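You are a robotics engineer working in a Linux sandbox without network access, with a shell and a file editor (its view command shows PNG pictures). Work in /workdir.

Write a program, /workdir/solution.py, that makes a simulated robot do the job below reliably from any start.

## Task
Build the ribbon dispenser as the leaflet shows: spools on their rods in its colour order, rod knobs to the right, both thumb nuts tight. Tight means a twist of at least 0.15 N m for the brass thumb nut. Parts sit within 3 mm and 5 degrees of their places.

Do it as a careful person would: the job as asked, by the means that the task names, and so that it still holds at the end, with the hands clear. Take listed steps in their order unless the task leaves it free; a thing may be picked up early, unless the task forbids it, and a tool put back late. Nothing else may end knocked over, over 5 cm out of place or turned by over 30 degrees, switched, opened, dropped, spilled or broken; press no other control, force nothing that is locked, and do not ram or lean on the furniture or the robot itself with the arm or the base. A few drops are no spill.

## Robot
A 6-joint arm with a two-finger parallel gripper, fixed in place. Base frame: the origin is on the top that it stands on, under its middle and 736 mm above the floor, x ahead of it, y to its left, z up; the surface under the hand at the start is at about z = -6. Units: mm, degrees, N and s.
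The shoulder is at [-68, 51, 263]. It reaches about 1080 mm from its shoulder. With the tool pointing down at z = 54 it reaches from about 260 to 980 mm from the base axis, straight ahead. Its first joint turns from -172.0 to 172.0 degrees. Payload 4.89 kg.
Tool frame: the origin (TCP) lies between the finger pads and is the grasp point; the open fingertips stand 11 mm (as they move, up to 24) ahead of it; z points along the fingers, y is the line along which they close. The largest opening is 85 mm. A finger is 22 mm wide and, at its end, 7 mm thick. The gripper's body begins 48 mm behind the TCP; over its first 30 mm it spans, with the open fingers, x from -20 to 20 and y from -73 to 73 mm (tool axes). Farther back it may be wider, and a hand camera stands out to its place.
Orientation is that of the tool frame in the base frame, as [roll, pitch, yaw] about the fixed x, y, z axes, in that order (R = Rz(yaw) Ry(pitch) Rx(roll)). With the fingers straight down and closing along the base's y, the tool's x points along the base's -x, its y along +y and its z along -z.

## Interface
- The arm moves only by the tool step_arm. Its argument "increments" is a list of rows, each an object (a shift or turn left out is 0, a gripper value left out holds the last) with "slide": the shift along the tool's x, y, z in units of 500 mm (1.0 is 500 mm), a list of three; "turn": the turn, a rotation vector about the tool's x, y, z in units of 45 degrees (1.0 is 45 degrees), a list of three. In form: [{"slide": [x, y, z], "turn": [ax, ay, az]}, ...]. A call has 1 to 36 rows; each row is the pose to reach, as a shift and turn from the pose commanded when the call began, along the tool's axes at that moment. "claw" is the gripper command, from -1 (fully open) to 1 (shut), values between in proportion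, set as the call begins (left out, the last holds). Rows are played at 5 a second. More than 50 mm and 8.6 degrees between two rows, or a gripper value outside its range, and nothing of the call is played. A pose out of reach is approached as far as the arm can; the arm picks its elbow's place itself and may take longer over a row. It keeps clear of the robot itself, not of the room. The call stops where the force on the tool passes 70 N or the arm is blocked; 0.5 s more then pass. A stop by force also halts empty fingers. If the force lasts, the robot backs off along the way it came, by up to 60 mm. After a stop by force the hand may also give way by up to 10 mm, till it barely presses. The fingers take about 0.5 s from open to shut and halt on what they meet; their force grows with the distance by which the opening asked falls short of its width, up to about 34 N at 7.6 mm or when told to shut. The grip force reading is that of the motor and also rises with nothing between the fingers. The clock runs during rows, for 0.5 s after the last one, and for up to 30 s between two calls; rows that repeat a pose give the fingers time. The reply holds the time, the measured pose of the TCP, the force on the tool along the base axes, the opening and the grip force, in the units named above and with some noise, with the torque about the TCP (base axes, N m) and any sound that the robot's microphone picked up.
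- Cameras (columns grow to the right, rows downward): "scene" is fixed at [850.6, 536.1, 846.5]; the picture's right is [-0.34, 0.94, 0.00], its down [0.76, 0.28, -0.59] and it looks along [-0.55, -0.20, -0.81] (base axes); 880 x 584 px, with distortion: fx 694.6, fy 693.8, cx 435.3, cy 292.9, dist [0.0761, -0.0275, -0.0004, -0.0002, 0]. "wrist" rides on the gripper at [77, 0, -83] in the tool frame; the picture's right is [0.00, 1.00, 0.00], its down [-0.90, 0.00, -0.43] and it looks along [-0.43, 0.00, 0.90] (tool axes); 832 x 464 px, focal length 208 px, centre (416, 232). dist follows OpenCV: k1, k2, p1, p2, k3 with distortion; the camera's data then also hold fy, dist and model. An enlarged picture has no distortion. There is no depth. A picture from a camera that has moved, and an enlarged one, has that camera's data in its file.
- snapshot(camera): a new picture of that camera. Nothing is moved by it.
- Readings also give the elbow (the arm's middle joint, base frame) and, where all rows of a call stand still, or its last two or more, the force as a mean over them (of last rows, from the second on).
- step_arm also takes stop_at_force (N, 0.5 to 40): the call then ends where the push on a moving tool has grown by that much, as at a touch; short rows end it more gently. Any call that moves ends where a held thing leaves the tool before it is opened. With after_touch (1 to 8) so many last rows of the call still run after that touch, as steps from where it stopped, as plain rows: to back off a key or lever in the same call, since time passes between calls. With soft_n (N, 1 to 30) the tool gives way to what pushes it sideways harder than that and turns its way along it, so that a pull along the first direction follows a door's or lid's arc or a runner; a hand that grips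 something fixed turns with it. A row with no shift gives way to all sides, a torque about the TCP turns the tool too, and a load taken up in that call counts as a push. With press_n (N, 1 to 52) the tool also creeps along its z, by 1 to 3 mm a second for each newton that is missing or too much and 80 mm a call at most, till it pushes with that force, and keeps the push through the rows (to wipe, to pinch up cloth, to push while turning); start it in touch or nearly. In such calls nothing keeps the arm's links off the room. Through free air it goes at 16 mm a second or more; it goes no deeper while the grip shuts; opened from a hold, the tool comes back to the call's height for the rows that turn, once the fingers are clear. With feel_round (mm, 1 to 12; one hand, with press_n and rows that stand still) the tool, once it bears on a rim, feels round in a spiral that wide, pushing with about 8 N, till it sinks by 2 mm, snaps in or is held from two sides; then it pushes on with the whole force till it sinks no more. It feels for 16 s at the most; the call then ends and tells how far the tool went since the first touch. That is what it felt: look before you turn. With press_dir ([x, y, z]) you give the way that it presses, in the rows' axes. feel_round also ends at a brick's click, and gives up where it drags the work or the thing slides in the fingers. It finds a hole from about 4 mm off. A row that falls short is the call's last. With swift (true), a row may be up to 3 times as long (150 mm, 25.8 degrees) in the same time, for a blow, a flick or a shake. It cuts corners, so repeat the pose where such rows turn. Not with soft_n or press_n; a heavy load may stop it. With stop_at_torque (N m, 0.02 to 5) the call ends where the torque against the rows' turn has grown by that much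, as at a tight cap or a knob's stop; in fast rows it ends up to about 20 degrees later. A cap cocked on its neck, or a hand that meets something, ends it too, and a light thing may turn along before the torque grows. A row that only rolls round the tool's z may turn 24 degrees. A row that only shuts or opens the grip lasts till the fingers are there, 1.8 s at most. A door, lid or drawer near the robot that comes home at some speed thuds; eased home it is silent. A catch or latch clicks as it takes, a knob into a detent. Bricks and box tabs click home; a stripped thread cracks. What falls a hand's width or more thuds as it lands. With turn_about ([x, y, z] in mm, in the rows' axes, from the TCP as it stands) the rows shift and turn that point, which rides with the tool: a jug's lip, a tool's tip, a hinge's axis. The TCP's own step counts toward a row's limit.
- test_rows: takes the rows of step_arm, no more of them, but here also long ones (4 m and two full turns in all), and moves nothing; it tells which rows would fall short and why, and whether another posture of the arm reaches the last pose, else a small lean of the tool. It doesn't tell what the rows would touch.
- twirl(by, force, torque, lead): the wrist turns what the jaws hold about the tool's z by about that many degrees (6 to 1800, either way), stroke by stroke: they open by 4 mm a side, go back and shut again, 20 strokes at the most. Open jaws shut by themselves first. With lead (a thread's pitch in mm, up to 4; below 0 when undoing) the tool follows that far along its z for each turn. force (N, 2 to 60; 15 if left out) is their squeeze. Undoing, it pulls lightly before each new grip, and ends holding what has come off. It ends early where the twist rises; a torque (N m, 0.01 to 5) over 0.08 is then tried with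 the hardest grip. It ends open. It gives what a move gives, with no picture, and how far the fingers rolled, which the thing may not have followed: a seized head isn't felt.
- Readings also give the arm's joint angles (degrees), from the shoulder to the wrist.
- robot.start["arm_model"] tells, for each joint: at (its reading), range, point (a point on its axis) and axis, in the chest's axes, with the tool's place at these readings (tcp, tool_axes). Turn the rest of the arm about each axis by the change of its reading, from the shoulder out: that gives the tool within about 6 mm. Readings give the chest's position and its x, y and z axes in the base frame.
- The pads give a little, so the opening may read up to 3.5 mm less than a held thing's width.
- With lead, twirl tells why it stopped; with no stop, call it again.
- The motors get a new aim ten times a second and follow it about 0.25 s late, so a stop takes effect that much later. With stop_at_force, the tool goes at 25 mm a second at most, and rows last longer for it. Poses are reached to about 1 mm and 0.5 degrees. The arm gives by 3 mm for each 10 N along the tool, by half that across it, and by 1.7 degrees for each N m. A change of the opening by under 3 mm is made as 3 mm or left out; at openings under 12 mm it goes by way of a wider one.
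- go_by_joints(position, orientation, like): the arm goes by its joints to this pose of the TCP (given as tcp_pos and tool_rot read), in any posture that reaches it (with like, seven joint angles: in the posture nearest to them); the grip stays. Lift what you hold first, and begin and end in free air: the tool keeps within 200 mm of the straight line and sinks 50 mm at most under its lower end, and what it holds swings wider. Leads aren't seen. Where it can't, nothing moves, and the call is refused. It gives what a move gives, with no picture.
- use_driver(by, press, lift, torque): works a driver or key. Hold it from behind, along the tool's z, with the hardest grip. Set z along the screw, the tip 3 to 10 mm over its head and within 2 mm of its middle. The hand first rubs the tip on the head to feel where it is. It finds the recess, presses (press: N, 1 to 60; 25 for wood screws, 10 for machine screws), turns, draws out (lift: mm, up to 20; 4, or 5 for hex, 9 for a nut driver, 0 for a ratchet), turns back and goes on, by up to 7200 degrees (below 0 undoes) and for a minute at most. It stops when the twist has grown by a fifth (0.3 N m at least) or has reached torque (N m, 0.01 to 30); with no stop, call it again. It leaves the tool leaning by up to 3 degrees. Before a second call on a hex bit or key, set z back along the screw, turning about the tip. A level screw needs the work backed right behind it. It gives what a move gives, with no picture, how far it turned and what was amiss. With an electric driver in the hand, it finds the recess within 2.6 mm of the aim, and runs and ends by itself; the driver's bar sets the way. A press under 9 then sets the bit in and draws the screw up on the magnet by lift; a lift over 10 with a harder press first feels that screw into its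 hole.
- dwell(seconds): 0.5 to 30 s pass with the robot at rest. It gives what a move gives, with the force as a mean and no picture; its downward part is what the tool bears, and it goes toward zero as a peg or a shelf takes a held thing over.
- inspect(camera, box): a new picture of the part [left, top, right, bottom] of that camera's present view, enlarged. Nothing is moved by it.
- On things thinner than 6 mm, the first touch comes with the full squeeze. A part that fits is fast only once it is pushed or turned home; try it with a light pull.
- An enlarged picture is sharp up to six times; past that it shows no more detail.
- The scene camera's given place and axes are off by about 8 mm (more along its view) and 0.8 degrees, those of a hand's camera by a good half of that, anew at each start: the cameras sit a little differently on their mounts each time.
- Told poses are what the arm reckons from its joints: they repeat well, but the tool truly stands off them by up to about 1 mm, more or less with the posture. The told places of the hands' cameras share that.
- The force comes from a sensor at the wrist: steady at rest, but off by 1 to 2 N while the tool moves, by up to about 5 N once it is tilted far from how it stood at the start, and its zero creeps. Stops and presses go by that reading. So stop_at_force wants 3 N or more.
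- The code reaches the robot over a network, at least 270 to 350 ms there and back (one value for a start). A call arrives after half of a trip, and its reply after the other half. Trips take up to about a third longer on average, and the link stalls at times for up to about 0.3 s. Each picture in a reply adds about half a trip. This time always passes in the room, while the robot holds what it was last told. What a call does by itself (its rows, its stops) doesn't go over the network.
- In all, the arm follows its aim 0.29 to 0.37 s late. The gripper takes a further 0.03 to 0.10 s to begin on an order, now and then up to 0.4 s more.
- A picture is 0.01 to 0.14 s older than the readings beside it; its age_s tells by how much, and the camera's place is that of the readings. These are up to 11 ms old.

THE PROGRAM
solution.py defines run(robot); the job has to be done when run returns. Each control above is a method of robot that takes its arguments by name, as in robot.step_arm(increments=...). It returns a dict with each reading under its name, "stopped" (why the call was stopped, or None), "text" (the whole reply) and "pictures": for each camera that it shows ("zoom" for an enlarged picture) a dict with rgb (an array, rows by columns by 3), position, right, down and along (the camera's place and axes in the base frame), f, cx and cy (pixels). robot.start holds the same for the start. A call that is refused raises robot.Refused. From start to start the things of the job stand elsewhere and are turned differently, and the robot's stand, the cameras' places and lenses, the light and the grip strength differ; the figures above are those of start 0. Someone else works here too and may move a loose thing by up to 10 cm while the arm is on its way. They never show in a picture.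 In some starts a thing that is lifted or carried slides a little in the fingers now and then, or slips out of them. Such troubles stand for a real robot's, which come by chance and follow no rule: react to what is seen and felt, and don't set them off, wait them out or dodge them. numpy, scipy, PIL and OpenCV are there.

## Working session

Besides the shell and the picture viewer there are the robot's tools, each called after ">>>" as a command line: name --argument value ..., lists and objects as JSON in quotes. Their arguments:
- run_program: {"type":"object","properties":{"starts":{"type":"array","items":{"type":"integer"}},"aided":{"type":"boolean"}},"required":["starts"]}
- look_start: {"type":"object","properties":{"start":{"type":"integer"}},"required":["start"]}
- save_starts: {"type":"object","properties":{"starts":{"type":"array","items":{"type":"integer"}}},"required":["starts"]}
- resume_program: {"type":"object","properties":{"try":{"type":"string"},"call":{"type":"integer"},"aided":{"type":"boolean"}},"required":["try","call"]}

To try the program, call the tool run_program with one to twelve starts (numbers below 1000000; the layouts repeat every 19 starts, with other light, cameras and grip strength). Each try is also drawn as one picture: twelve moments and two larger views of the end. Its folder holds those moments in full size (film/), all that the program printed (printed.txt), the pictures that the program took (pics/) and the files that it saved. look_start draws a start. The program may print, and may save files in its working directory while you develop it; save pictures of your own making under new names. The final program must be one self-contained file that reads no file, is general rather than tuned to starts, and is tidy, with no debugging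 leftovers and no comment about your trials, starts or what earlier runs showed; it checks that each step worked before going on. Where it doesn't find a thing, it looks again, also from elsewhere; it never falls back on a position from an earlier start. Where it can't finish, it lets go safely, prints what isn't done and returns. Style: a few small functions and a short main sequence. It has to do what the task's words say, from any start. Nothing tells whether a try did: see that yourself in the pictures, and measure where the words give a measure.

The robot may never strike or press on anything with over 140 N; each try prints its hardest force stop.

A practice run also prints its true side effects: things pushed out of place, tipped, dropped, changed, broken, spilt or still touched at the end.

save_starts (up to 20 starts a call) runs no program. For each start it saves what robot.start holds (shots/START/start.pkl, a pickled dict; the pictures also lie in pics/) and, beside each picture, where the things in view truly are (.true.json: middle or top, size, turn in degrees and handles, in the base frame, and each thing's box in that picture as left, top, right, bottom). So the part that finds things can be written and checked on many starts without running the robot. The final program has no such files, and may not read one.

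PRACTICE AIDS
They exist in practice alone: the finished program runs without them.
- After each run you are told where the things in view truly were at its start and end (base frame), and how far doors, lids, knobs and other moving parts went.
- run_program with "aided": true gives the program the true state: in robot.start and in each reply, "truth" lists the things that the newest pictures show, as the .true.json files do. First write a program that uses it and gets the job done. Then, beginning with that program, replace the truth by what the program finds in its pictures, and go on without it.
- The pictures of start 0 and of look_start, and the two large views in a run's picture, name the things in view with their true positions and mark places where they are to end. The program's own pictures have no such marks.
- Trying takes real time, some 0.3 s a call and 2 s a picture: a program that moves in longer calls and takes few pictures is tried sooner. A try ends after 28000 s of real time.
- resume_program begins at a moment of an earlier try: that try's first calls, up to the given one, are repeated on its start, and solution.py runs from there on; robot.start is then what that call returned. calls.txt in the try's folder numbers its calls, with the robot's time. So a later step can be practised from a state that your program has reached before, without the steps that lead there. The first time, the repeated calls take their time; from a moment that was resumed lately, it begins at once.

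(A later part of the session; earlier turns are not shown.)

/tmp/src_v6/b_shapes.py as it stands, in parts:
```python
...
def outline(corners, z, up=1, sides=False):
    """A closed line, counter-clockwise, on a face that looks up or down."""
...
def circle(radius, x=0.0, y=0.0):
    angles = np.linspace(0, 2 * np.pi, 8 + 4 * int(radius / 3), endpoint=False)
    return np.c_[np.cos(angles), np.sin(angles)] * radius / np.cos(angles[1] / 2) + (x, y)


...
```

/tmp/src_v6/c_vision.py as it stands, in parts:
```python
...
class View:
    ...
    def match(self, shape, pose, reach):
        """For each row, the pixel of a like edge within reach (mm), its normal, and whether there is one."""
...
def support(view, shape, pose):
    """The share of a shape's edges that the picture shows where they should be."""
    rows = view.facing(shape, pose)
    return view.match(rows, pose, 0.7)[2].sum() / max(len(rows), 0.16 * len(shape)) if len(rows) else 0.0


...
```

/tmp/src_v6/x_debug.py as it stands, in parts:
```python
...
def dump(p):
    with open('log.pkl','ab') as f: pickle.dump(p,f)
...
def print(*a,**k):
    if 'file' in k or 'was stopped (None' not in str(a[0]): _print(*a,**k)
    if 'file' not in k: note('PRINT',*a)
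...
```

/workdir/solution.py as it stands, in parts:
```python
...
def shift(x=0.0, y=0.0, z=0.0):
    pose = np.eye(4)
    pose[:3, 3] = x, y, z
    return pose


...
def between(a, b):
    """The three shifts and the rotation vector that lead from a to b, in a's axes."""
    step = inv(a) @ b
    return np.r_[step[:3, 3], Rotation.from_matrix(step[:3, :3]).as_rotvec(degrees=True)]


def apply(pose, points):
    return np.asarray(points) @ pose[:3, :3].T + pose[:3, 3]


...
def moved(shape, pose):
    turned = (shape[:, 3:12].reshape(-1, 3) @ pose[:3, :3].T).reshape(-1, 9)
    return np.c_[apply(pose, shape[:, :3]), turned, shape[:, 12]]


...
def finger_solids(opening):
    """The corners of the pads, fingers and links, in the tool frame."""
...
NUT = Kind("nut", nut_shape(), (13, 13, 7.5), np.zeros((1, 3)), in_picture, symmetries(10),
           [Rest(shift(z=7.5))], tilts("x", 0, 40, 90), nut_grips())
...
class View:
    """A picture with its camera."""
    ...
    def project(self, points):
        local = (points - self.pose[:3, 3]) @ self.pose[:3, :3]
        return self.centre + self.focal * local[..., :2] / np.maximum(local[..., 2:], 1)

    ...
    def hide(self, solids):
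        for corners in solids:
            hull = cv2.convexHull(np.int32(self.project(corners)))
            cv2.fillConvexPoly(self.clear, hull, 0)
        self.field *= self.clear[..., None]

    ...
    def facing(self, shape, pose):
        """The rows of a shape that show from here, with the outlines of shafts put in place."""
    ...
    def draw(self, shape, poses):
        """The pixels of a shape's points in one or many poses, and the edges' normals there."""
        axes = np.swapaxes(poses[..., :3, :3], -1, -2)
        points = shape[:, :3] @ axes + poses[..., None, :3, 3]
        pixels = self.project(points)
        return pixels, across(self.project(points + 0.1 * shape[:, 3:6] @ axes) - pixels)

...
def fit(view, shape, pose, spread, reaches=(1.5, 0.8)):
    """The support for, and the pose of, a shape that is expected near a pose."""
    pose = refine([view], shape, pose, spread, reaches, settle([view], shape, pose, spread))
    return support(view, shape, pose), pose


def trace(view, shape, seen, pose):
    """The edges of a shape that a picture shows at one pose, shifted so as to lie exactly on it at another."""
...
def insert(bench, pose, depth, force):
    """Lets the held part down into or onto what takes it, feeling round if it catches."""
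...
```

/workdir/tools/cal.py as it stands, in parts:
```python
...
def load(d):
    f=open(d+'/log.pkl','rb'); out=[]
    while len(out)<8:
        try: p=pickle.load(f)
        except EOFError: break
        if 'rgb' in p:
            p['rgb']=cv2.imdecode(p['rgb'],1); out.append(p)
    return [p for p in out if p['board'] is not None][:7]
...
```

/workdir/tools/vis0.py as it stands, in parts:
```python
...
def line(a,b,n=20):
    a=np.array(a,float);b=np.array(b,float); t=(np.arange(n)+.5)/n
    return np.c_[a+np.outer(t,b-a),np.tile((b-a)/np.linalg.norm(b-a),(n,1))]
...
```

```bash
cd /workdir && cat tools/held.py; cat > /tmp/hs.py <<'E'
import re,glob,numpy as np
rows=[]
num=lambda s:np.array([float(x) for x in s.split()])
for f in sorted(glob.glob('runs/*/debug.txt')):
    if int(f[5:8])<30: continue
    L=open(f).read().split('\n'); name=None; pair=[]
    for l in L:
        if l.startswith('  PICK'): name=l.split()[1]+' g'+l.split()[3]
        m=re.match(r'  FIT v(\d+) look_at_held\S* (\S+) \[(.*?)\] d \[(.*?)\](.*)',l)
        if m:
            pair.append(m)
            if len(pair)==2 and pair[0][1]==pair[1][1]:
                rows.append((f[5:-10],name,int(m[1]),float(pair[0][2]),float(m[2]),num(m[4]),pair[0][5],m[5])); pair=[]
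            elif len(pair)==2: pair=pair[1:]
print(len(rows))
for r in rows:
    if r[4]>r[3]+0.055 or (r[1] and r[1].startswith('nut') and r[3]<0.8): print(*r)
import collections
for k in ('nut','bar','rod','panel'):
    a=np.array([(r[3],r[4],np.linalg.norm(r[5][:3]),abs(r[5][4])) for r in rows if r[1] and r[1].startswith(k)])
    print(k,len(a),np.percentile(a,[2,10,50,90,98],axis=0).round(2).T.tolist())
E
python3 /tmp/hs.py
```

```text
import sys,re,numpy as np
for run in sys.argv[1:]:
    L=open(f'{run}/debug.txt').read().split('\n'); step=''; n=0; prev=None; lo=[]
    for l in L:
        if l.startswith('STEP'): step=l[5:20]
        if 'FIT' in l and 'look_at_held' in l:
            v=l.split()[1]; u=float(l.split()[3]); d=np.array(re.search(r' d \[(.*?)\]',l).group(1).split(),float); t=re.sub(' +',' ',l[l.find('-true'):])[16:] if '-true' in l else ''
            if prev and prev[0]==v:
                n+=1
                if u>prev[1]+.05 or prev[1]<.75 or abs(prev[2]).max()>.6: print(' ',run[-12:],step,v,prev[1],prev[2][[0,2,4]],prev[3],'|',u,d[[0,2,4]],t)
            prev=(v,u,d,t)
    print(run,n)
986
031_start0 blue g0 64 0.6 1.0 [-0.2  0.1 -1.6 -0.  -0.   0. ]  -true blue ribbo [ 0.4 -0.3 -2.1] tilt 90  -true blue ribbo [ 0.7 -0.  -0.5] tilt 90
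032_start3 nut g0 113 0.34 0.77 [ 0.3  0.1  3.2  0.  -0.2  0. ]  -true brass thum [-0.5 -0.2  2.1] tilt 0  -true brass thum [-0.6 -0.5 -1.2] tilt 0
033_start0 panel g1 19 0.47 0.89 [-0.1  0.5  6.   0.  -1.3 -0. ]  -true green side [ 0.2 -4.3  5.2] tilt 1  -true green side [ 0.3 -0.6  0.5] tilt 1
033_start0 purple g0 51 0.63 1.0 [ 0.2  0.2 -2.2  0.  -0.2 -0. ]  -true purple rib [ 0.3 -0.2 -2.1] tilt 90  -true purple rib [0.2 0.2 0.1] tilt 90
033_start10 rod g1 73 0.85 0.92 [-0.6  0.  -0.  -0.  -0.1  0. ]  -true spool rod [-0.7  0.5 -1.6] tilt 105  -true spool rod [-0.1  0.6 -1.7] tilt 105
033_start10 rod g1 75 0.82 0.97 [-1.   0.   0.  -0.   2.4  0. ]  -true spool rod [-0.5  0.6 -3.7] tilt 98  -true spool rod [-0.7  0.8 -1.4] tilt 98
033_start10 pink g1 92 0.46 1.0 [-1.6 -0.7 -1.2  0.   3.2  0. ]  -true pink ribbo [ 0.4  0.9 -0.6] tilt 86  -true pink ribbo [-0.5  1.1  0.6] tilt 86
033_start10 red g0 110 0.67 1.0 [-0.   0.1 -1.8 -0.  -0.2 -0. ]  -true red ribbon [-0.3 -0.1 -0.8] tilt 90  -true red ribbon [-0.2 -0.5  1. ] tilt 90
033_start10 yellow g0 119 0.18 1.0 [ 1.1  0.2  7.   0.  -2.7  0. ]  -true yellow rib [ 1.1 -1.6  7. ] tilt 93  -true yellow rib [0.7 0.4 0.3] tilt 93
033_start10 nut g0 173 0.83 0.92 [-0.8  0.1  1.8  0.  -2.3 -0. ]  -true brass thum [-0.5  0.5  0.1] tilt 0  -true brass thum [-1.5  1.8 -1.6] tilt 0
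033_start6 rod g2 89 0.55 0.75 [-4.5  0.2  0.2 -0.   1.8 -0. ]  -true spool rod [-1.1  0.6 -9.7] tilt 84  -true spool rod [ 1.6  3.3 -9.8] tilt 84
033_start6 rod g1 93 0.92 0.98 [-0.4 -0.1  0.4  0.   0.4 -0. ]  -true spool rod [ 0.7 -0.1  0.1] tilt 105  -true spool rod [ 0.8 -0.1  0. ] tilt 105
034_start11 rod g0 133 0.68 0.94 [ 0.8  0.3 -2.7  0.   4.6  0. ]  -true spool rod [ 1.   0.5 -9.3] tilt 82  -true spool rod [ 1.   1.2 -1.3] tilt 82
034_start2 blue g0 150 0.73 0.93 [-1.7 -0.1  0.5  0.  -0.   0. ]  -true blue ribbo [-1.2  0.   1.3] tilt 90  -true blue ribbo [ 0.4 -0.   0.8] tilt 90
034_start2 rod g0 198 0.69 0.88 [ 2.  -0.3 -3.4  0.   4.4 -0. ]  -true spool rod [ 0.4  1.2 -9.2] tilt 82  -true spool rod [-0.   2.8 -0.3] tilt 82
035_start11 nut g0 131 0.71 0.74 [ 0.5 -0.2 -0.7 -0.  -0.3  0. ]  -true brass thum [ 0.2 -1.5 -0.6] tilt 180  -true brass thum [ 0.4 -1.7  0.1] tilt 180
037_start4 panel g1 41 0.82 0.91 [ 0.3  0.1  0.3 -0.   0.2 -0. ]  -true green side [-0.2 -0.2  0.8] tilt 1  -true green side [-0.2  0.3  0.9] tilt 1
037_start4 panel g1 43 0.49 0.9 [-1.6  0.1 -3.9  0.   1.4 -0. ]  -true green side [-1.5 -1.  -2.9] tilt 88  -true green side [0.  0.6 0.5] tilt 88
038_start13 rod g3 123 0.63 0.88 [-1.1 -0.1  0.8  0.  -0.1 -0. ]  -true spool rod [-2.2 -0.7  0.2] tilt 92  -true spool rod [-1.1 -0.8 -0.5] tilt 92
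038_start13 bar g0 142 0.85 0.93 [-0.4  0.1 -0.7 -0.   0.6  0. ]  -true guide bar [-1.2 -0.9 -0.3] tilt 0  -true guide bar [-1.  -0.9  0.4] tilt 0
038_start13 nut g0 149 0.6 0.82 [-1.1  0.1  0.3  0.  -0.9  0. ]  -true brass thum [-0.5 -0.2 -0.2] tilt 0  -true brass thum [-1.3  0.9 -0.6] tilt 0
038_start13 nut g0 155 0.83 0.9 [-0.1 -0.1 -0.4  0.  -0.2 -0. ]  -true brass thum [-0.8 -1.  -0.7] tilt 0  -true brass thum [-0.9 -0.8 -0.3] tilt 0
038_start14 blue g1 78 0.82 1.0 [0.3 0.  0.7 0.  0.4 0. ]  -true blue ribbo [-0.2 -0.7  1. ] tilt 90  -true blue ribbo [-0.3 -0.5  0.3] tilt 90
038_start17 panel g2 17 0.78 0.88 [ 0.3 -0.2  0.6  0.  -0.2 -0. ]  -true green side [-0.5 -0.7  0.2] tilt 90  -true green side [-0.6 -0.9 -0.4] tilt 90
038_start17 rod g4 86 0.68 0.76 [-2.1 -0.1  1.9 -0.  -1.4  0. ]  -true spool rod [-0.   1.   5.9] tilt 99  -true spool rod [ 1.8 -1.1  3.5] tilt 99
038_start5 panel g2 32 0.78 0.9 [ 0.6  0.2  0.3  0.  -0.6  0. ]  -true green side [-0.3 -0.7 -0.1] tilt 89  -true green side [-0.1 -0.6 -0.5] tilt 89
038_start5 rod g5 75 0.67 0.86 [-1.2 -0.  -1.2 -0.   1.   0. ]  -true spool rod [ 0.5  1.3 -1.7] tilt 91  -true spool rod [ 1.   0.7 -1.1] tilt 91
038_start5 rod g3 138 0.66 0.95 [-1.6  0.3  0.2  0.   0.5  0. ]  -true spool rod [-1.3  0.7 -0.5] tilt 91  -true spool rod [ 0.2  0.7 -0.7] tilt 91
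038_start5 nut g0 176 0.79 0.51 [ 8.2 -0.   5.9  0.   2.7  0. ]  -true brass thum [ 0.2 -0.7 -1.9] tilt 180  -true brass thum [ 6.2 -7.8 -7.8] tilt 180
039_start132 teal g1 23 0.49 0.99 [-0.6  0.  -1.  -0.   1.1  0. ]    
039_start132 teal g0 26 0.79 1.0 [ 0.  -0.4 -1.5 -0.   0.1  0. ]    
039_start132 blue g1 41 0.54 0.99 [-4.1  0.2  5.  -0.  -0.2 -0. ]    
039_start132 rod g0 90 0.81 0.88 [ 0.2 -0.3 -0.3  0.  -0.3 -0. ]    
039_start216 rod g0 51 0.8 0.88 [ 1.  -0.  -0.5 -0.  -0.5 -0. ]    
039_start216 bar g0 101 0.93 0.99 [-0.3 -0.3 -0.4 -0.   0.2 -0. ]    
039_start321 panel g0 20 0.61 0.89 [ 0.4  0.   1.4  0.  -0.2  0. ]    
039_start321 teal g0 30 0.43 0.98 [-0.6  0.2  3.3  0.   0.3  0. ]    
039_start321 nut g0 114 0.82 0.92 [-1.  -0.1  1.6 -0.  -2.1 -0. ]    
039_start401 bar g0 111 0.91 0.98 [ 0.4 -0.   0.8 -0.  -0.6  0. ]    
039_start510 teal g0 27 0.78 1.0 [ 0.  -0.5 -1.2 -0.  -0.2 -0. ]    
039_start510 pink g0 65 0.84 1.0 [-0.  -0.1 -1.  -0.   0.1 -0. ]    
042_start321 nut g0 3 0.77 0.81 [-0.7 -0.1  1.2  0.  -2.   0. ]  -true brass thum [-0.2  0.3  0.1] tilt 0  -true brass thum [-0.8  1.7 -1.1] tilt 0
043_start1007 bar g0 102 0.74 0.95 [-0.5 -0.3 -0.8  0.   0.1 -0. ]    
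043_start1048 rod g0 51 0.69 0.81 [-0.5 -0.4 -0.1 -0.   0.  -0. ]    
043_start1048 rod g0 90 0.72 0.83 [ 0.4 -0.1  0.8  0.  -0.5 -0. ]    
043_start1048 bar g0 100 0.56 0.96 [ 0.   0.2  2.3 -0.  -0.1 -0. ]    
043_start1048 bar g0 101 0.86 0.99 [-0.2  0.  -1.2 -0.   0.6  0. ]    
043_start1068 blue g1 41 0.27 0.96 [ 4.1  0.2  3.3  0.  -5.5  0. ]    
043_start1068 nut g0 114 0.79 0.83 [-0.2  0.2  0.2 -0.   0.   0. ]    
043_start1088 nut g0 113 0.83 0.94 [-1.6 -0.1  2.2  0.  -2.4  0. ]    
043_start1108 bar g0 106 0.86 0.92 [-0.5  0.4 -0.6 -0.   0.6  0. ]    
043_start1129 pink g1 60 0.47 0.99 [-1.8  0.2 -1.   0.   2.3  0. ]    
043_start1149 teal g1 23 0.39 0.98 [ 0.9 -0.   0.6  0.  -1.   0. ]    
044_start2005 bar g0 157 0.93 1.0 [ 0.3  0.2  0.6 -0.  -0.2 -0. ]  -true guide bar [-0.4  0.3  0.8] tilt 0  -true guide bar [-0.5  0.5  0.2] tilt 0
044_start2005 nut g0 194 0.82 0.9 [-0.9 -0.1  0.7 -0.  -1.3 -0. ]  -true brass thum [-0.1  0.4  0.2] tilt 0  -true brass thum [-0.8  1.6 -0.5] tilt 0
045_start2025 panel g1 20 0.83 0.89 [0.  0.1 0.1 0.  1.1 0. ]  -true green side [ 0.7 -0.4  0.5] tilt 0  -true green side [0.7 0.1 1. ] tilt 0
045_start2045 rod g0 66 0.78 0.89 [ 0.6  0.2 -0.2 -0.  -2.8  0. ]  -true spool rod [-0.8 -0.4  3.2] tilt 108  -true spool rod [ 0.1 -0.2  0.6] tilt 108
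045_start2065 nut g0 143 0.73 0.71 [ 0.3 -0.1 -0.4 -0.  -0.2 -0. ]  -true brass thum [ 0.7 -0.3  0. ] tilt 180  -true brass thum [ 0.8 -0.4  0.4] tilt 180
046_start3000 teal g0 27 0.34 0.98 [-7.  -0.2 -4.5  0.  22.   0. ]    
046_start3000 purple g0 48 0.11 0.99 [ 0.1 -0.2 -5.9 -0.  -1.2 -0. ]    
046_start3012 blue g0 57 0.83 1.0 [-0.   0.1 -1.3  0.   0.4 -0. ]    
046_start3012 rod g0 64 0.77 0.94 [-1.3 -0.4  0.4  0.   0.3 -0. ]    
046_start3012 pink g0 78 0.54 0.99 [-0.6 -0.1 -1.3 -0.  -0.1  0. ]    
046_start3012 red g0 88 0.14 0.99 [-3.9  0.6 -2.5  0.  -0.1  0. ]    
046_start3012 rod g0 107 0.77 0.89 [-0.4  0.3 -0.3  0.   1.8  0. ]    
048_start3000 blue g0 18 0.71 0.85 [-3.9  0.1  2.9  0.   0.8 -0. ]    
048_start3000 blue g0 56 0.71 0.99 [ 0.6  0.4  0.3 -0.   0.   0. ]    
055_start4082 pink g1 65 0.47 0.96 [-0.6 -0.6 -0.6  0.   0.   0. ]  -true pink ribbo [-1.1 -0.5  0. ] tilt 90  -true pink ribbo [-0.5 -0.5  0.9] tilt 90
055_start4082 red g0 77 0.56 0.96 [-2.   0.   0.8  0.   1.  -0. ]  -true red ribbon [ 0.   0.8 -0.4] tilt 90  -true red ribbon [ 1.7  1.1 -1.1] tilt 90
055_start4082 bar g0 111 0.91 0.98 [-0.4  0.1 -0.3  0.   0.1  0. ]  -true guide bar [-1.   0.2  0.1] tilt 0  -true guide bar [-0.7  0.2  0.5] tilt 0
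055_start4082 bar g0 112 0.65 0.97 [-0.4  0.3  2.5 -0.  -0.  -0. ]  -true guide bar [-0.2 -0.5  2.1] tilt 0  -true guide bar [ 0.2 -0.5 -0.4] tilt 0
055_start4103 purple g1 39 0.59 0.86 [-1.9 -0.1  0.3 -0.   2.2 -0. ]  -true purple rib [-0.6 -1.7 -0.2] tilt 87  -true purple rib [-0.5 -0.4  0.5] tilt 87
055_start4103 purple g0 42 0.85 0.99 [-0.5 -0.2 -0.3 -0.  -0.2  0. ]  -true purple rib [-0.1  0.1 -0.4] tilt 90  -true purple rib [ 0.4 -0.2 -0.1] tilt 90
055_start4103 pink g1 71 0.83 0.97 [-1.2 -0.4  0.3 -0.   0.7 -0. ]  -true pink ribbo [ 0.2 -1.  -0.4] tilt 90  -true pink ribbo [ 0.4 -0.   0. ] tilt 90
055_start4103 pink g0 74 0.78 0.99 [-0.6 -0.6 -0.2  0.  -0.2 -0. ]  -true pink ribbo [-0.6  0.4  0. ] tilt 90  -true pink ribbo [-0.  -0.1  0.1] tilt 90
055_start4103 yellow g0 93 0.82 0.99 [ 0.4  0.1 -1.7  0.  -0.2 -0. ]  -true yellow rib [ 0.6 -0.2 -1.8] tilt 90  -true yellow rib [ 0.3 -0.6 -0.1] tilt 90
055_start4103 nut g0 119 0.78 0.8 [ 0.1  0.2  0.7 -0.  -0.4 -0. ]  -true brass thum [0.6 0.  0.3] tilt 0  -true brass thum [ 0.5  0.  -0.5] tilt 0
055_start5025 teal g0 28 0.71 0.99 [-0.7 -0.4 -0.4 -0.  -0.1 -0. ]  -true teal ribbo [-0.2  0.9  0.5] tilt 90  -true teal ribbo [0.6 0.5 0.9] tilt 90
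055_start5025 bar g0 112 0.8 0.98 [-0.2 -0.1  0.2  0.  -0.6  0. ]  -true guide bar [-0.2  0.1  0. ] tilt 0  -true guide bar [ 0.2  0.1 -0.1] tilt 0
065_start4111 yellow g1 95 0.41 0.98 [-1.7 -0.5 -0.  -0.   2.1 -0. ]  -true yellow rib [-1.3 -1.5 -0.4] tilt 87  -true yellow rib [-0.4 -1.1  0.3] tilt 87
065_start4111 bar g0 116 0.88 0.95 [-0.2 -0.1  0.1  0.   0.2  0. ]  -true guide bar [ 0.1  0.4 -0.2] tilt 0  -true guide bar [ 0.2  0.4 -0.3] tilt 0
065_start4111 bar g0 117 0.92 0.98 [ 0.2  0.3 -1.5 -0.   1.2  0. ]  -true guide bar [-0.   0.  -0.8] tilt 0  -true guide bar [-0.7  0.1  0.8] tilt 0
065_start4111 nut g0 129 0.79 0.79 [ 0.2 -0.   0.3  0.  -0.8  0. ]  -true brass thum [ 0.1 -0.1 -0.6] tilt 0  -true brass thum [ 0.   0.  -0.9] tilt 0
065_start4152 panel g0 14 0.69 0.94 [ 0.1  0.1  2.1 -0.   0.4 -0. ]  -true green side [-0.2 -0.1  1.8] tilt 0  -true green side [-0.2 -0.4 -0.4] tilt 0
065_start4152 red g0 79 0.25 1.0 [ 4.7 -0.3 13.3 -0.  -0.  -0. ]  -true red ribbon [ 0.3 -5.9 13.1] tilt 90  -true red ribbon [ 0.1 -1.1 -0.3] tilt 90
065_start4152 rod g0 105 0.85 0.93 [-0.4 -0.2  0.2 -0.   0.6  0. ]  -true spool rod [-0.   0.5 -0.3] tilt 105  -true spool rod [0.  0.5 0.1] tilt 105
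065_start6005 purple g1 41 0.11 0.99 [10.1  0.5 11.7 -0.  -2.3  0. ]  -true purple rib [-0.3 -2.  13.8] tilt 95  -true purple rib [ 0.3 -0.5 -1. ] tilt 95
065_start7032 bar g0 113 0.72 0.94 [ 0.9  0.4  0.2  0.  -0.2 -0. ]  -true guide bar [-1.  -0.4 -0.3] tilt 0  -true guide bar [-1.8 -0.3 -0.5] tilt 0
nut 76 [[0.66, 0.79, 0.84, 0.88, 0.92], [0.44, 0.77, 0.86, 0.92, 0.95], [0.16, 0.24, 0.54, 1.99, 9.03], [0.1, 0.1, 0.5, 2.25, 3.85]]
bar 81 [[0.69, 0.86, 0.95, 0.98, 0.99], [0.86, 0.91, 0.96, 0.98, 1.0], [0.16, 0.3, 0.63, 1.46, 2.41], [0.0, 0.1, 0.4, 1.0, 1.54]]
rod 115 [[0.61, 0.7, 0.89, 0.96, 0.98], [0.66, 0.75, 0.89, 0.97, 0.98], [0.18, 0.29, 0.75, 2.23, 4.35], [0.0, 0.1, 0.4, 2.92, 6.48]]
panel 124 [[0.65, 0.84, 0.92, 0.98, 0.99], [0.83, 0.85, 0.92, 0.97, 0.99], [0.1, 0.17, 0.37, 0.7, 1.81], [0.0, 0.0, 0.1, 0.4, 1.05]]
```

```bash
cd /workdir && cat > /tmp/ext.py <<'E'
import glob,pickle,re,numpy as np
out=[]
for f in sorted(glob.glob('runs/*/log.pkl')):
    if int(f[5:8])<30: continue
    names={};name=None
    try: L=open(f.replace('log.pkl','debug.txt')).read().split('\n')
    except FileNotFoundError: continue
    for l in L:
        if l.startswith('  PICK'): name=l.split()[1],int(l.split()[3])
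        m=re.match(r'  FIT v(\d+) pick',l)
        if m: names[int(m[1])]=name
    if not names: continue
    h=open(f,'rb'); views=[]; cur=None
    while True:
        try: p=pickle.load(h)
        except Exception: break
        if 'rgb' in p: views.append(p)
        elif 'fit' in p:
            if p['who'].startswith('pick') and p['fit'] in names:
                cur=dict(run=f[5:-8],name=names[p['fit']],view=views[p['fit']],prior=p['prior'],later={}); out.append(cur)
            elif p['who'].startswith('look_at_held') and cur: cur['later'][p['fit']]=views[p['fit']]
out=[o for o in out if o['later']]
for k,sel in (('nut',lambda n:n=='nut'),('rest',lambda n:n!='nut')):
    o=[x for x in out if sel(x['name'][0])]; print(k,len(o)); pickle.dump(o,open(f'/tmp/pairs_{k}.pkl','wb'))
E
time python3 /tmp/ext.py; ls -la /tmp/pairs_*
```

```text
nut 75
rest 806
-rw-r--r-- 1 agent agent  71192285 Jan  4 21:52 /tmp/pairs_nut.pkl
-rw-r--r-- 1 agent agent 813111864 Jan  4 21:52 /tmp/pairs_rest.pkl
real	0m18.901s
user	0m1.640s
sys	0m3.952s
```

```bash
cd /workdir && cat > tools/pairs.py <<'E'
import sys,pickle,json,glob,os
sys.path.insert(0,'/workdir'); sys.dont_write_bytecode=True
from solution import *
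np.set_printoptions(suppress=True,precision=1,linewidth=200)
def mk(p):
    q=dict(p); q['rgb']=cv2.imdecode(p['rgb'],1) if p['rgb'].ndim<3 else p['rgb']
    v=View(q,p['mount']); v.hide(apply(p['tool'],s) for s in finger_solids(p['opening'])); v.tool=p['tool']; v.truth=p.get('truth'); return v
def from_pics(run,num,camera,opening=26.4):
    p=json.load(open(f'/workdir/runs/{run}/pics/{num}_zoom.json')); p['rgb']=cv2.imread(f'/workdir/runs/{run}/pics/{num}_zoom.png')[...,::-1].copy()
    p.update(mount=np.eye(4),opening=opening); p['tool']=View(p).told@inv(camera); return p
def load(k):
    P=pickle.load(open(f'/tmp/pairs_{k}.pkl','rb'))
    if k=='nut':
        v=mk(P[-1]['view']); cam=inv(v.tool)@v.told
        for a,b in ((545,548),(636,639)):
            a,b=(from_pics('066_start8005',n,cam) for n in (a,b))
            v=mk(a); prior=a['tool']@inv(NUT.grips[0].tool)
            seen=fit(v,NUT.shape,prior,(3,3,3,0,0,0))[1]
            a['mount']=b['mount']=shift(*v.told[:3,:3].T@(prior-seen)[:3,3])
            P.append(dict(run='8005',name=('nut',0),view=a,prior=prior,later={0:b}))
    return P
E
cat > /tmp/t1.py <<'E'
exec(open('/workdir/tools/pairs.py').read())
P=load('nut'); tiles=[]
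for o in P:
    v=mk(o['view']); s,seen=fit(v,NUT.shape,o['prior'],(0.7,)*6)
    hp=inv(v.tool)@o['prior']; c=shift(y=(inv(v.tool)@seen-hp)[1,3])@hp
    E=trace(v,NUT.shape,seen,v.tool@c); sh=moved(E,c)
    for n,p in o['later'].items():
        w=mk(p); a,pa=fit(w,sh,w.tool,(0,.3,0,0,0,0)); b,pb=fit(w,sh,w.tool,(4,.3,4,0,5,0))
        if b>a+.04 or o['run']=='8005':
            print(o['run'],n,len(E),f'{s:.2f} {a:.2f} {b:.2f}',between(w.tool@c,pb@c))
            if b>a+.06:
                row=[]
                for x,q in ((v,v.tool),(w,pa),(w,pb)):
                    im=x.rgb.copy(); r=x.facing(sh,q); px,nn=x.draw(r,q); f=x.match(r,q,.7)[2]
                    for u,m,g in zip(px,nn,f):
                        d=np.array([-m[1],m[0]])*9; cv2.line(im,np.int32(u-d),np.int32(u+d),(0,255,0) if g else (255,0,255),2)
                    m=np.int32(x.project((x.tool@c)[:3,3])); row.append(cv2.getRectSubPix(im,(330,330),tuple(map(float,m))))
                tiles.append(np.hstack(row))
if len(tiles)%2: tiles.append(0*tiles[0])
cv2.imwrite('/tmp/t1.png',np.vstack([np.hstack(tiles[i:i+2]) for i in range(0,len(tiles),2)])[...,::-1])
E
time python3 /tmp/t1.py
```

```text
032_start3 113 45 0.90 0.34 0.77 [ 0.2 -0.1 -3.2 -0.   0.2  0. ]
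033_start10 173 48 0.96 0.83 0.92 [-1.7 -0.1 -1.7  0.   2.3  0. ]
038_start13 149 45 0.90 0.60 0.82 [-1.4 -0.1 -0.4 -0.   0.9  0. ]
038_start13 155 48 0.96 0.83 0.90 [-0.2  0.1  0.4 -0.   0.2 -0. ]
038_start14 185 45 0.88 0.80 0.84 [-0.   0.  -0.4  0.   0.4  0. ]
038_start17 179 47 0.94 0.87 0.91 [-0.5  0.2 -0.4  0.   0.9  0. ]
039_start216 107 44 0.86 0.84 0.89 [ 0.7  0.1  0.3  0.  -0.4 -0. ]
039_start321 114 50 0.98 0.82 0.92 [-1.9  0.1 -1.6  0.   2.1  0. ]
039_start321 120 49 0.94 0.84 0.88 [-2.2 -0.  -2.3  0.   3.  -0. ]
039_start401 124 47 0.92 0.85 0.89 [-0.2  0.  -0.5  0.   0.6 -0. ]
039_start510 112 43 0.84 0.88 0.93 [-0.6 -0.1 -0.3 -0.   1.2 -0. ]
042_start321 3 48 0.96 0.77 0.81 [-1.5  0.1 -1.2  0.   2.  -0. ]
043_start1007 115 47 0.88 0.91 0.96 [-0.7 -0.  -0.4 -0.   1.7  0. ]
043_start1068 114 47 0.94 0.79 0.83 [-0.2 -0.2 -0.2  0.  -0.   0. ]
043_start1068 120 46 0.90 0.85 0.89 [-1.3 -0.2 -1.7 -0.   1.8 -0. ]
043_start1088 113 47 0.90 0.83 0.94 [-2.5  0.1 -2.2  0.   2.4 -0. ]
043_start1149 126 47 0.92 0.85 0.89 [-1.3 -0.  -1.3  0.   1.8 -0. ]
044_start2005 194 50 0.96 0.82 0.90 [-1.4  0.1 -0.7  0.   1.3 -0. ]
045_start2025 168 49 0.96 0.82 0.86 [-0.4 -0.3 -0.6 -0.   0.2 -0. ]
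045_start2045 137 49 0.94 0.82 0.86 [-0.2 -0.  -0.3 -0.   0.2 -0. ]
046_start3014 124 45 0.92 0.87 0.91 [-0.2 -0.1 -0.5  0.   0.9 -0. ]
055_start5025 125 46 0.88 0.89 0.93 [-1.6  0.1 -2.1 -0.   2.4 -0. ]
065_start4152 129 48 0.94 0.87 0.91 [-1.1  0.1 -0.7 -0.   1.8 -0. ]
8005 0 44 0.86 0.91 0.89 [-0.2  0.  -0.2  0.   0.6 -0. ]
8005 0 49 0.94 0.88 0.88 [-0.1 -0.  -0.1 -0.   0.1  0. ]
real	0m23.145s
user	0m22.731s
sys	0m0.235s
```

View /tmp/t1.png

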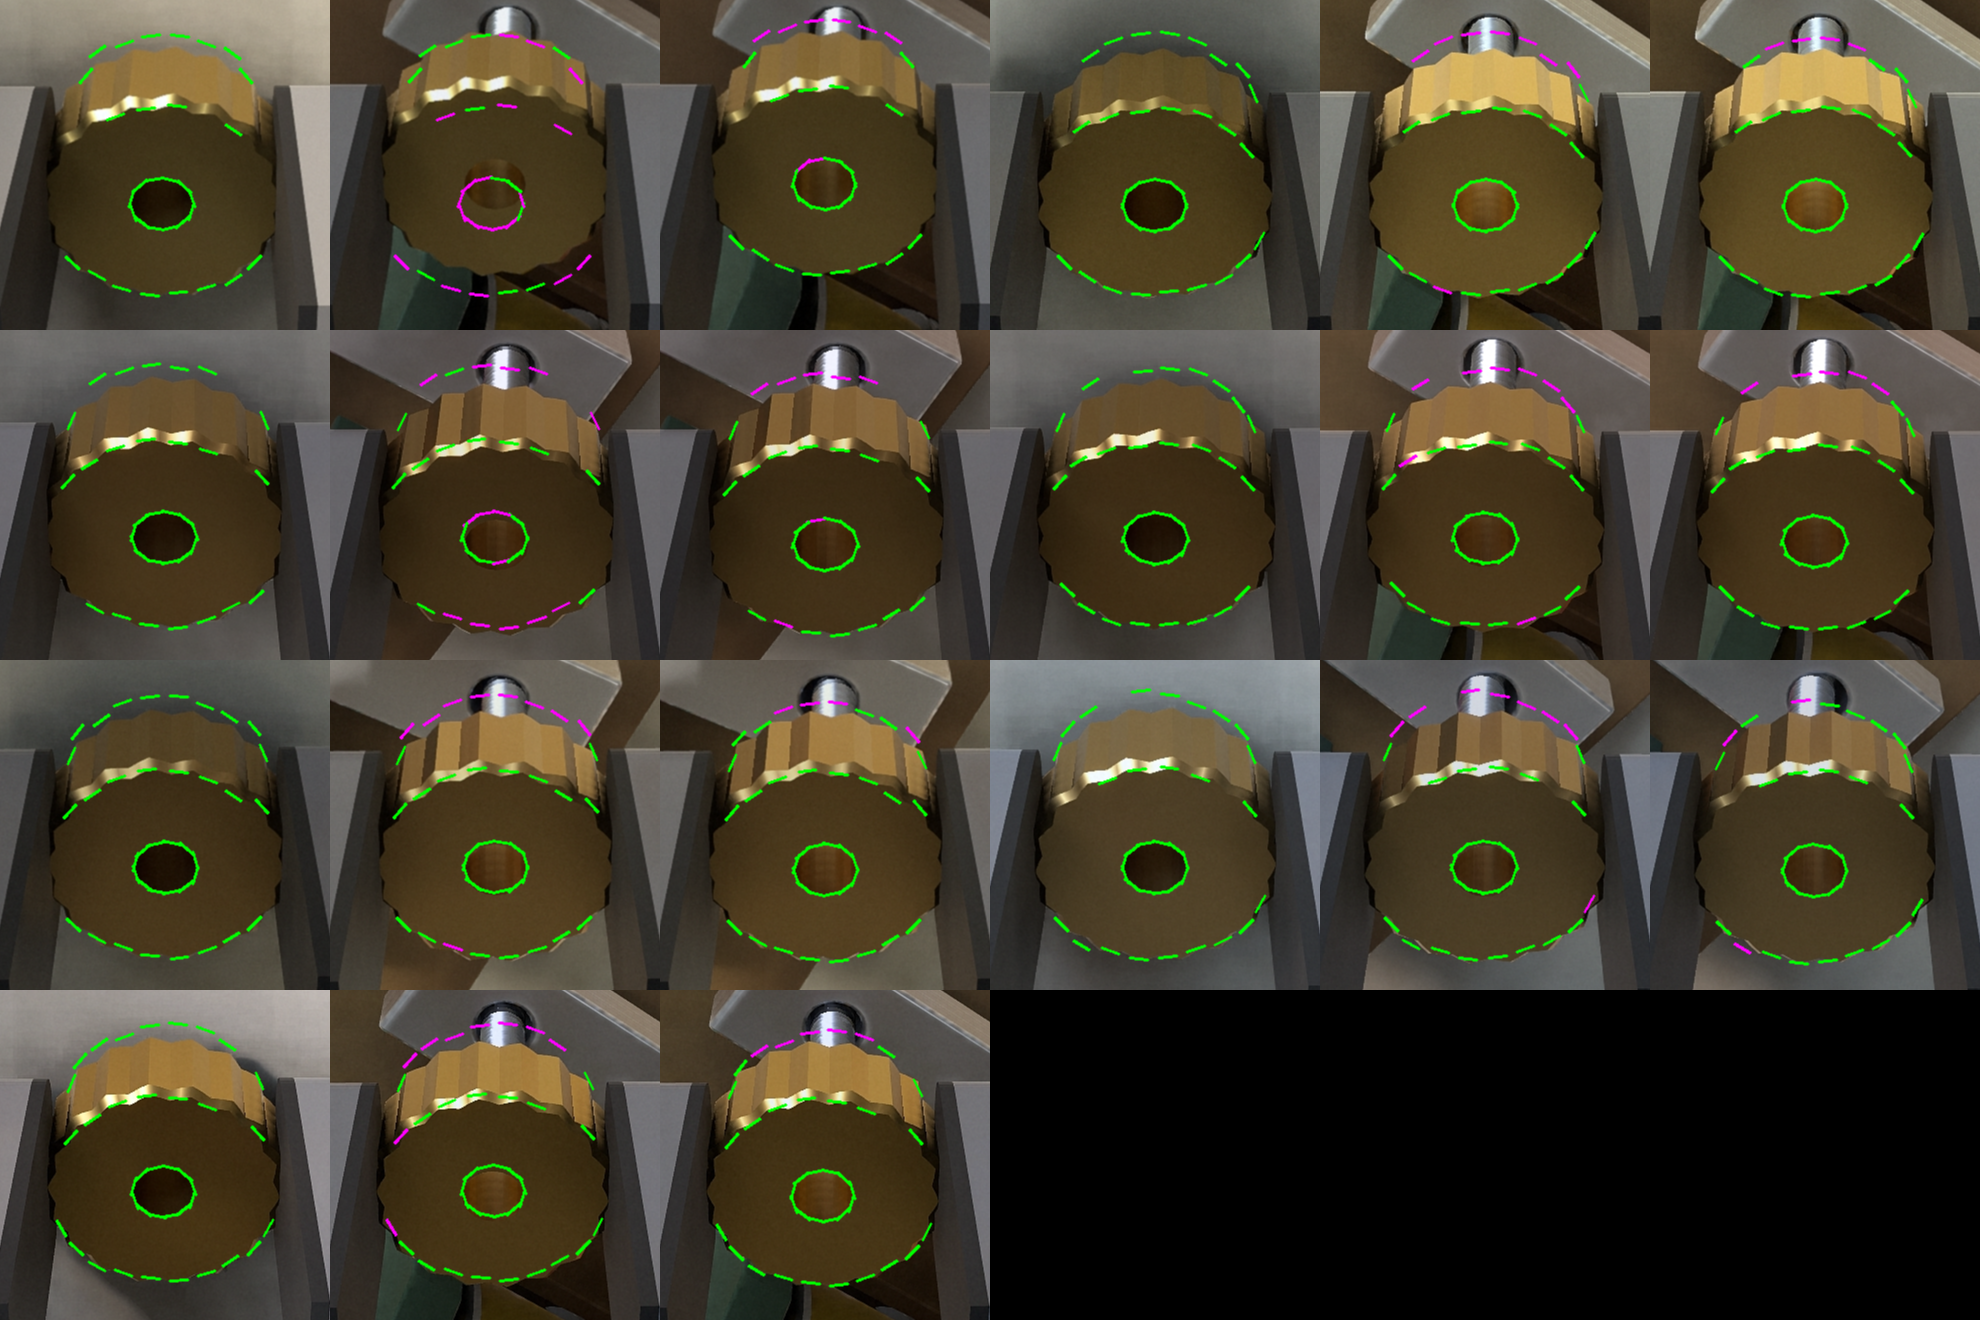

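```bash
cd /workdir && cat > /tmp/t2.py <<'E'
exec(open('/workdir/tools/pairs.py').read())
P=load('nut'); tiles=[]; zs=np.arange(-9,-1.9,.5); A=[];B=[]
for o in P:
    v=mk(o['view']); s,seen=fit(v,NUT.shape,o['prior'],(0.7,)*6); hp=inv(v.tool)@seen
    w=mk(list(o['later'].values())[0])
    inv_=v.truth and min(v.truth,key=lambda t:norm(np.array(t['centre'])-seen[:3,3]))['tilt']
    if inv_ or o['run']=='8005':
        print(o['run'],inv_)
        for x in (v,w): tiles.append(cv2.getRectSubPix(x.rgb,(330,330),tuple(map(float,x.project((x.tool@hp)[:3,3])))))
    else:
        for L,x in ((A,v),(B,w)): L.append([support(x,outline(circle(12.4),z,-1,True),x.tool@hp) for z in zs])
print(zs); print(np.mean(A,0).round(2).tolist()); print(np.mean(B,0).round(2).tolist())
while len(tiles)%4: tiles.append(0*tiles[0])
cv2.imwrite('/tmp/t2.png',np.vstack([np.hstack(tiles[i:i+4]) for i in range(0,len(tiles),4)])[...,::-1])
E
time python3 /tmp/t2.py
```

```text
035_start11 180
035_start11 180
038_start5 180
045_start2065 180
8005 None
8005 None
[-9.  -8.5 -8.  -7.5 -7.  -6.5 -6.  -5.5 -5.  -4.5 -4.  -3.5 -3.  -2.5 -2. ]
[0.64, 0.68, 0.75, 0.79, 0.8, 0.84, 0.88, 0.92, 0.96, 0.94, 0.92, 0.79, 0.6, 0.39, 0.28]
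[0.17, 0.19, 0.21, 0.26, 0.34, 0.45, 0.6, 0.74, 0.79, 0.79, 0.77, 0.64, 0.49, 0.37, 0.31]
real	0m14.049s
user	0m13.744s
sys	0m0.318s
```

View /tmp/t2.png

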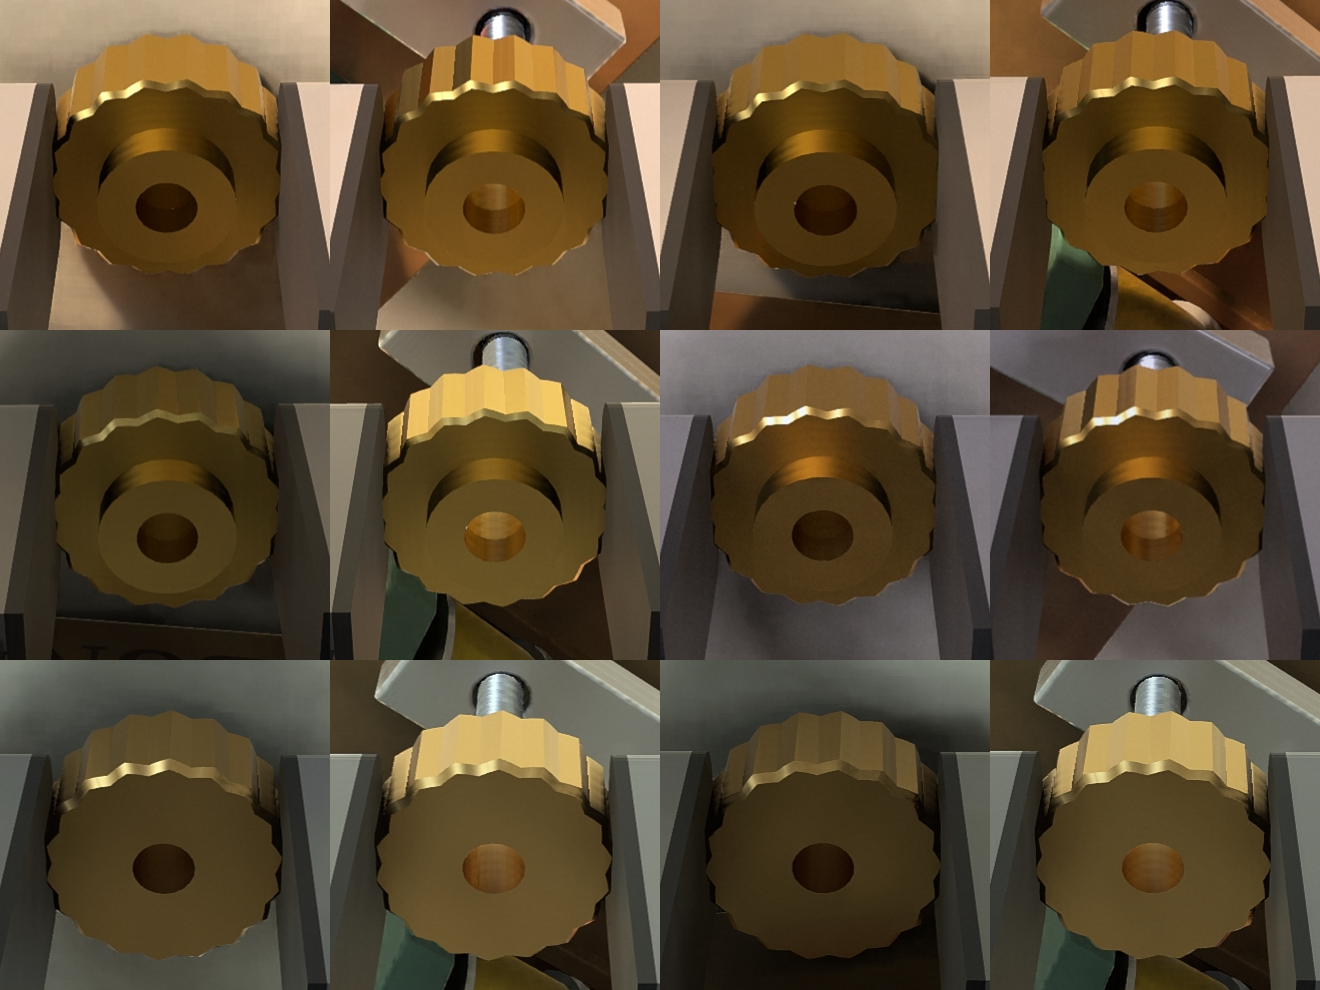

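```bash
cd /workdir && cat tools/bench_exam.py; echo ------; cat tools/bench_survey.py; echo ------; cat tools/fake.py; echo -----; grep -h 'EXAMINE.* nut' runs/*/debug.txt | wc -l; grep 'EXAMINE.* nut' runs/*/debug.txt | cut -c1-220; grep -h 'grip<screw_down' runs/0[3-6]*/debug.txt | sed 's/.* op //' | awk '{print int($1*2)/2}' | sort -n | uniq -c | tr '\n' ';'
```

```text
# bench_exam.py runs...: find_fallen on all logged examinations with the part in range
exec(open('/workdir/tools/dev.py').read())
from multiprocessing import Pool
cv2.setNumThreads(1)
def one(run):
    L=load(run); P=[p for p in L if 'rgb' in p]; out=[]; seen=Counter()
    for e in (p for p in L if 'examine' in p):
        n=e['examine']; g=e['ground'][:3,3]; T=P[n]['board']
        tr=[np.array(t['centre']) for t in P[n]['truth'] or [] if e['name'] in t['name'].split() and all(norm(o[:3,3]-t['centre'])>8 for o in e['others']) and norm((t['centre']-g)[:2])<110]
        if not tr: continue
        key=(e['name'],*(tr[0]//10)); seen[key]+=1
        if seen[key]>3: continue
        views=[mkview(P[n+i]) for i in range(e.get('count',2))]
        for v in views: v.screens=e['screens']
        t0=time.time(); r=find_fallen(views,e['name'],e.get('last',e['ground']),g,e['others']); kind=KINDS.get(e['name'],SPOOL)
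        err=[min(norm(q.pose[:3,3]-c) for c in tr) for q in r]
        out.append((n,e['name'],round(err[0],1) if r else None,round(np.mean([support(v,kind.shape,r[0].pose) for v in views]),2) if r else None,time.time()-t0))
    return run,out
with Pool(2) as pool:
    A=[]
    for run,out in pool.imap(one,sys.argv[1:]):
        A+=out; bad=[f'v{n} {k} {e} ({s})' for n,k,e,s,t in out if e is None or e>2.2]
        if bad: print(run,'; '.join(bad))
    print(len(A),'good',sum(e is not None and e<=2.2 for n,k,e,s,t in A),'time',np.mean([a[4] for a in A]).round(1),'low good',sorted((s,k) for n,k,e,s,t in A if e is not None and e<=2.2)[:5])
------
# recall and false finds of find_parts on the survey pictures of aided runs
exec(open('/workdir/tools/dev.py').read())
from multiprocessing import Pool
cv2.setNumThreads(1)
def short(n):
    for k in list(RIBBONS)+['panel','rod','bar','nut']:
        if k in n.split(): return k
def one(run):
    P=[p for p in load(run) if 'rgb' in p]; out=[]; sh={}
    for n,p in enumerate(P):
        if n<5 or not p.get('truth') or p['held'] is not None or p['tool'][2,3]-p['board'][2,3]<205: continue
        v=mkview(p); T=p['board']
        ray=v.pose[:3,:3]@np.r_[((416,232)-v.centre)/v.focal,1]; g=v.pose[:3,3]+ray*(T[2,3]-v.pose[2,3])/ray[2]
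        off=lambda c: distances(np.r_[c[:2],T[2,3]],T,BASE.half)>0
        ps=[q for q in find_parts(v,g,180) if off(q.pose[:3,3])]
        tr=[(short(t['name']),np.array(t['centre'])) for t in p['truth'] if short(t['name']) and off(np.array(t['centre']))]
        for q in ps:
            s=support(v,q.kind.shape,q.pose)
            if not any(nm==q.name and norm(c-q.pose[:3,3])<5 for nm,c in tr): out.append(f"v{n} FALSE {q.name} {s:.2f} {between(T,q.pose)[:2].round()}")
            else: sh.setdefault(q.kind.name,[]).append(s)
        for nm,c in tr:
            if norm(c[:2]-g[:2])<140 and v.shows(c+unit(block(*[(-1,1)]*2,(0,)))*30).all() and not any(nm==q.name and norm(c-q.pose[:3,3])<5 for q in ps): out.append(f"v{n} MISS {nm} {apply(inv(T),c).round()}")
    return run,out,sh
with Pool(2) as pool:
    tot={}
    for run,out,sh in pool.imap(one,sys.argv[1:]):
        print(run,'; '.join(out))
        for k in sh: tot.setdefault(k,[]).extend(sh[k])
    for k in tot: print(k,len(tot[k]),np.percentile(tot[k],[0,5,50]))
------
exec(open('/workdir/tools/dev.py').read())
class FA:
    def can_reach(s,*a): return True
def fake(run,call):
    L=load(run); s=[p for p in L if p.get('state')==call][0]
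    b=Bench.__new__(Bench); up=lambda L:[Part(n,KINDS[k],p,pl) for n,k,p,pl in L]
    b.board,b.base,b.loose,b.built,b.racks,b.lost=s['board'],s['base'],up(s['loose']),up(s['built']),s['racks'],s['lost']; b.arm=FA(); b.failed_grips=[]; b.held=None
    return b,L
-----
21
runs/035_start11/debug.txt:  EXAMINE v120 nut [ -20. -115.    8.] h-72 [0. 0. 1.] true [ -20. -115.    8.]t0 [  51. -124.    8.]t0
runs/035_start11/debug.txt:  EXAMINE v126 nut [ -25. -124.    7.] h118 [0. 0. 1.] true [ -26. -123.    8.]t180 [  51. -124.    8.]t0
runs/035_start11/debug.txt:  EXAMINE v135 nut [  51. -125.    8.] h-77 [0. 0. 1.] true [-50. -69.  47.]t180 [  51. -124.    8.]t0
runs/035_start11/debug.txt:  EXAMINE v141 nut [  49. -115.    7.] h159 [0. 0. 1.] true [-50. -69.  47.]t180 [  49. -114.    8.]t180
runs/035_start11/debug.txt:  EXAMINE v147 nut [  49. -115.    7.] h111 [0. 0. 1.] true [-50. -69.  47.]t180 [  49. -114.    8.]t180
runs/038_start14/debug.txt:  EXAMINE v188 nut [-51. -70.  53.] h49 [0. 0. 1.] true [-51. -70.  53.]t0 [  34. -150.    8.]t0
runs/038_start14/debug.txt:  EXAMINE v195 nut [  34. -150.    8.] h-104 [0. 0. 1.] true [-51. -70.  47.]t0 [  34. -150.    8.]t0
runs/038_start17/debug.txt:  EXAMINE v174 nut [ -51. -143.    7.] h-65 [0. 0. 1.] true [ -51. -144.    7.]t0 [  53. -175.    7.]t0
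runs/038_start17/debug.txt:  EXAMINE v183 nut [  53. -174.    7.] h-81 [0. 0. 1.] true [-50. -70.  46.]t0 [  53. -175.    7.]t0
runs/038_start17/debug.txt:  EXAMINE v189 nut [ 50. -70.  52.] h-13 [0. 0. 1.] true [-50. -70.  46.]t0 [ 50. -70.  52.]t0
runs/038_start5/debug.txt:  EXAMINE v171 nut [  10. -113.    8.] h107 [0. 0. 1.] true [   9. -113.    8.]t180 [-52. -69.  47.]t0
runs/039_start132/debug.txt:  EXAMINE v113 nut [142. -99.   8.] h142 [0. 0. 1.] true
runs/039_start132/debug.txt:  EXAMINE v122 nut [ -63. -175.    9.] h25 [0. 0. 1.] true
runs/039_start321/debug.txt:  EXAMINE v123 nut [ 49. -71.  47.] h-15 [0. 0. 1.] true
runs/043_start1048/debug.txt:  EXAMINE v114 nut [ 50. -70.  52.] h-142 [0. 0. 1.] true
runs/044_start2005/debug.txt:  EXAMINE v180 nut [ -76. -129.    8.] h-89 [0. 0. 1.] true [ -76. -129.    7.]t0 [  55. -150.    7.]t0
runs/044_start2005/debug.txt:  EXAMINE v189 nut [  55. -149.    8.] h-108 [0. 0. 1.] true [-51. -69.  46.]t0 [  55. -150.    7.]t0
runs/045_start2025/debug.txt:  EXAMINE v174 nut [ -93. -137.    8.] h-26 [0. 0. 1.] true [ -94. -138.    8.]t0 [-51. -71.  47.]t0
runs/045_start2065/debug.txt:  EXAMINE v138 nut [ -26. -134.    7.] h104 [0. 0. 1.] true [ -26. -134.    8.]t180 [  63. -144.    8.]t0
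runs/045_start2065/debug.txt:  EXAMINE v147 nut [  63. -144.    9.] h-87 [0. 0. 1.] true [-51. -70.  47.]t180 [  63. -144.    8.]t0
runs/045_start2065/debug.txt:  EXAMINE v153 nut [  61. -132.    9.] h-87 [0. 0. 1.] true [-51. -70.  47.]t180 [  60. -132.    8.]t0
    232 25;     80 25.5;    198 26;    160 26.5;     91 30;    295 30.5;     99 31;    185 31.5;
```

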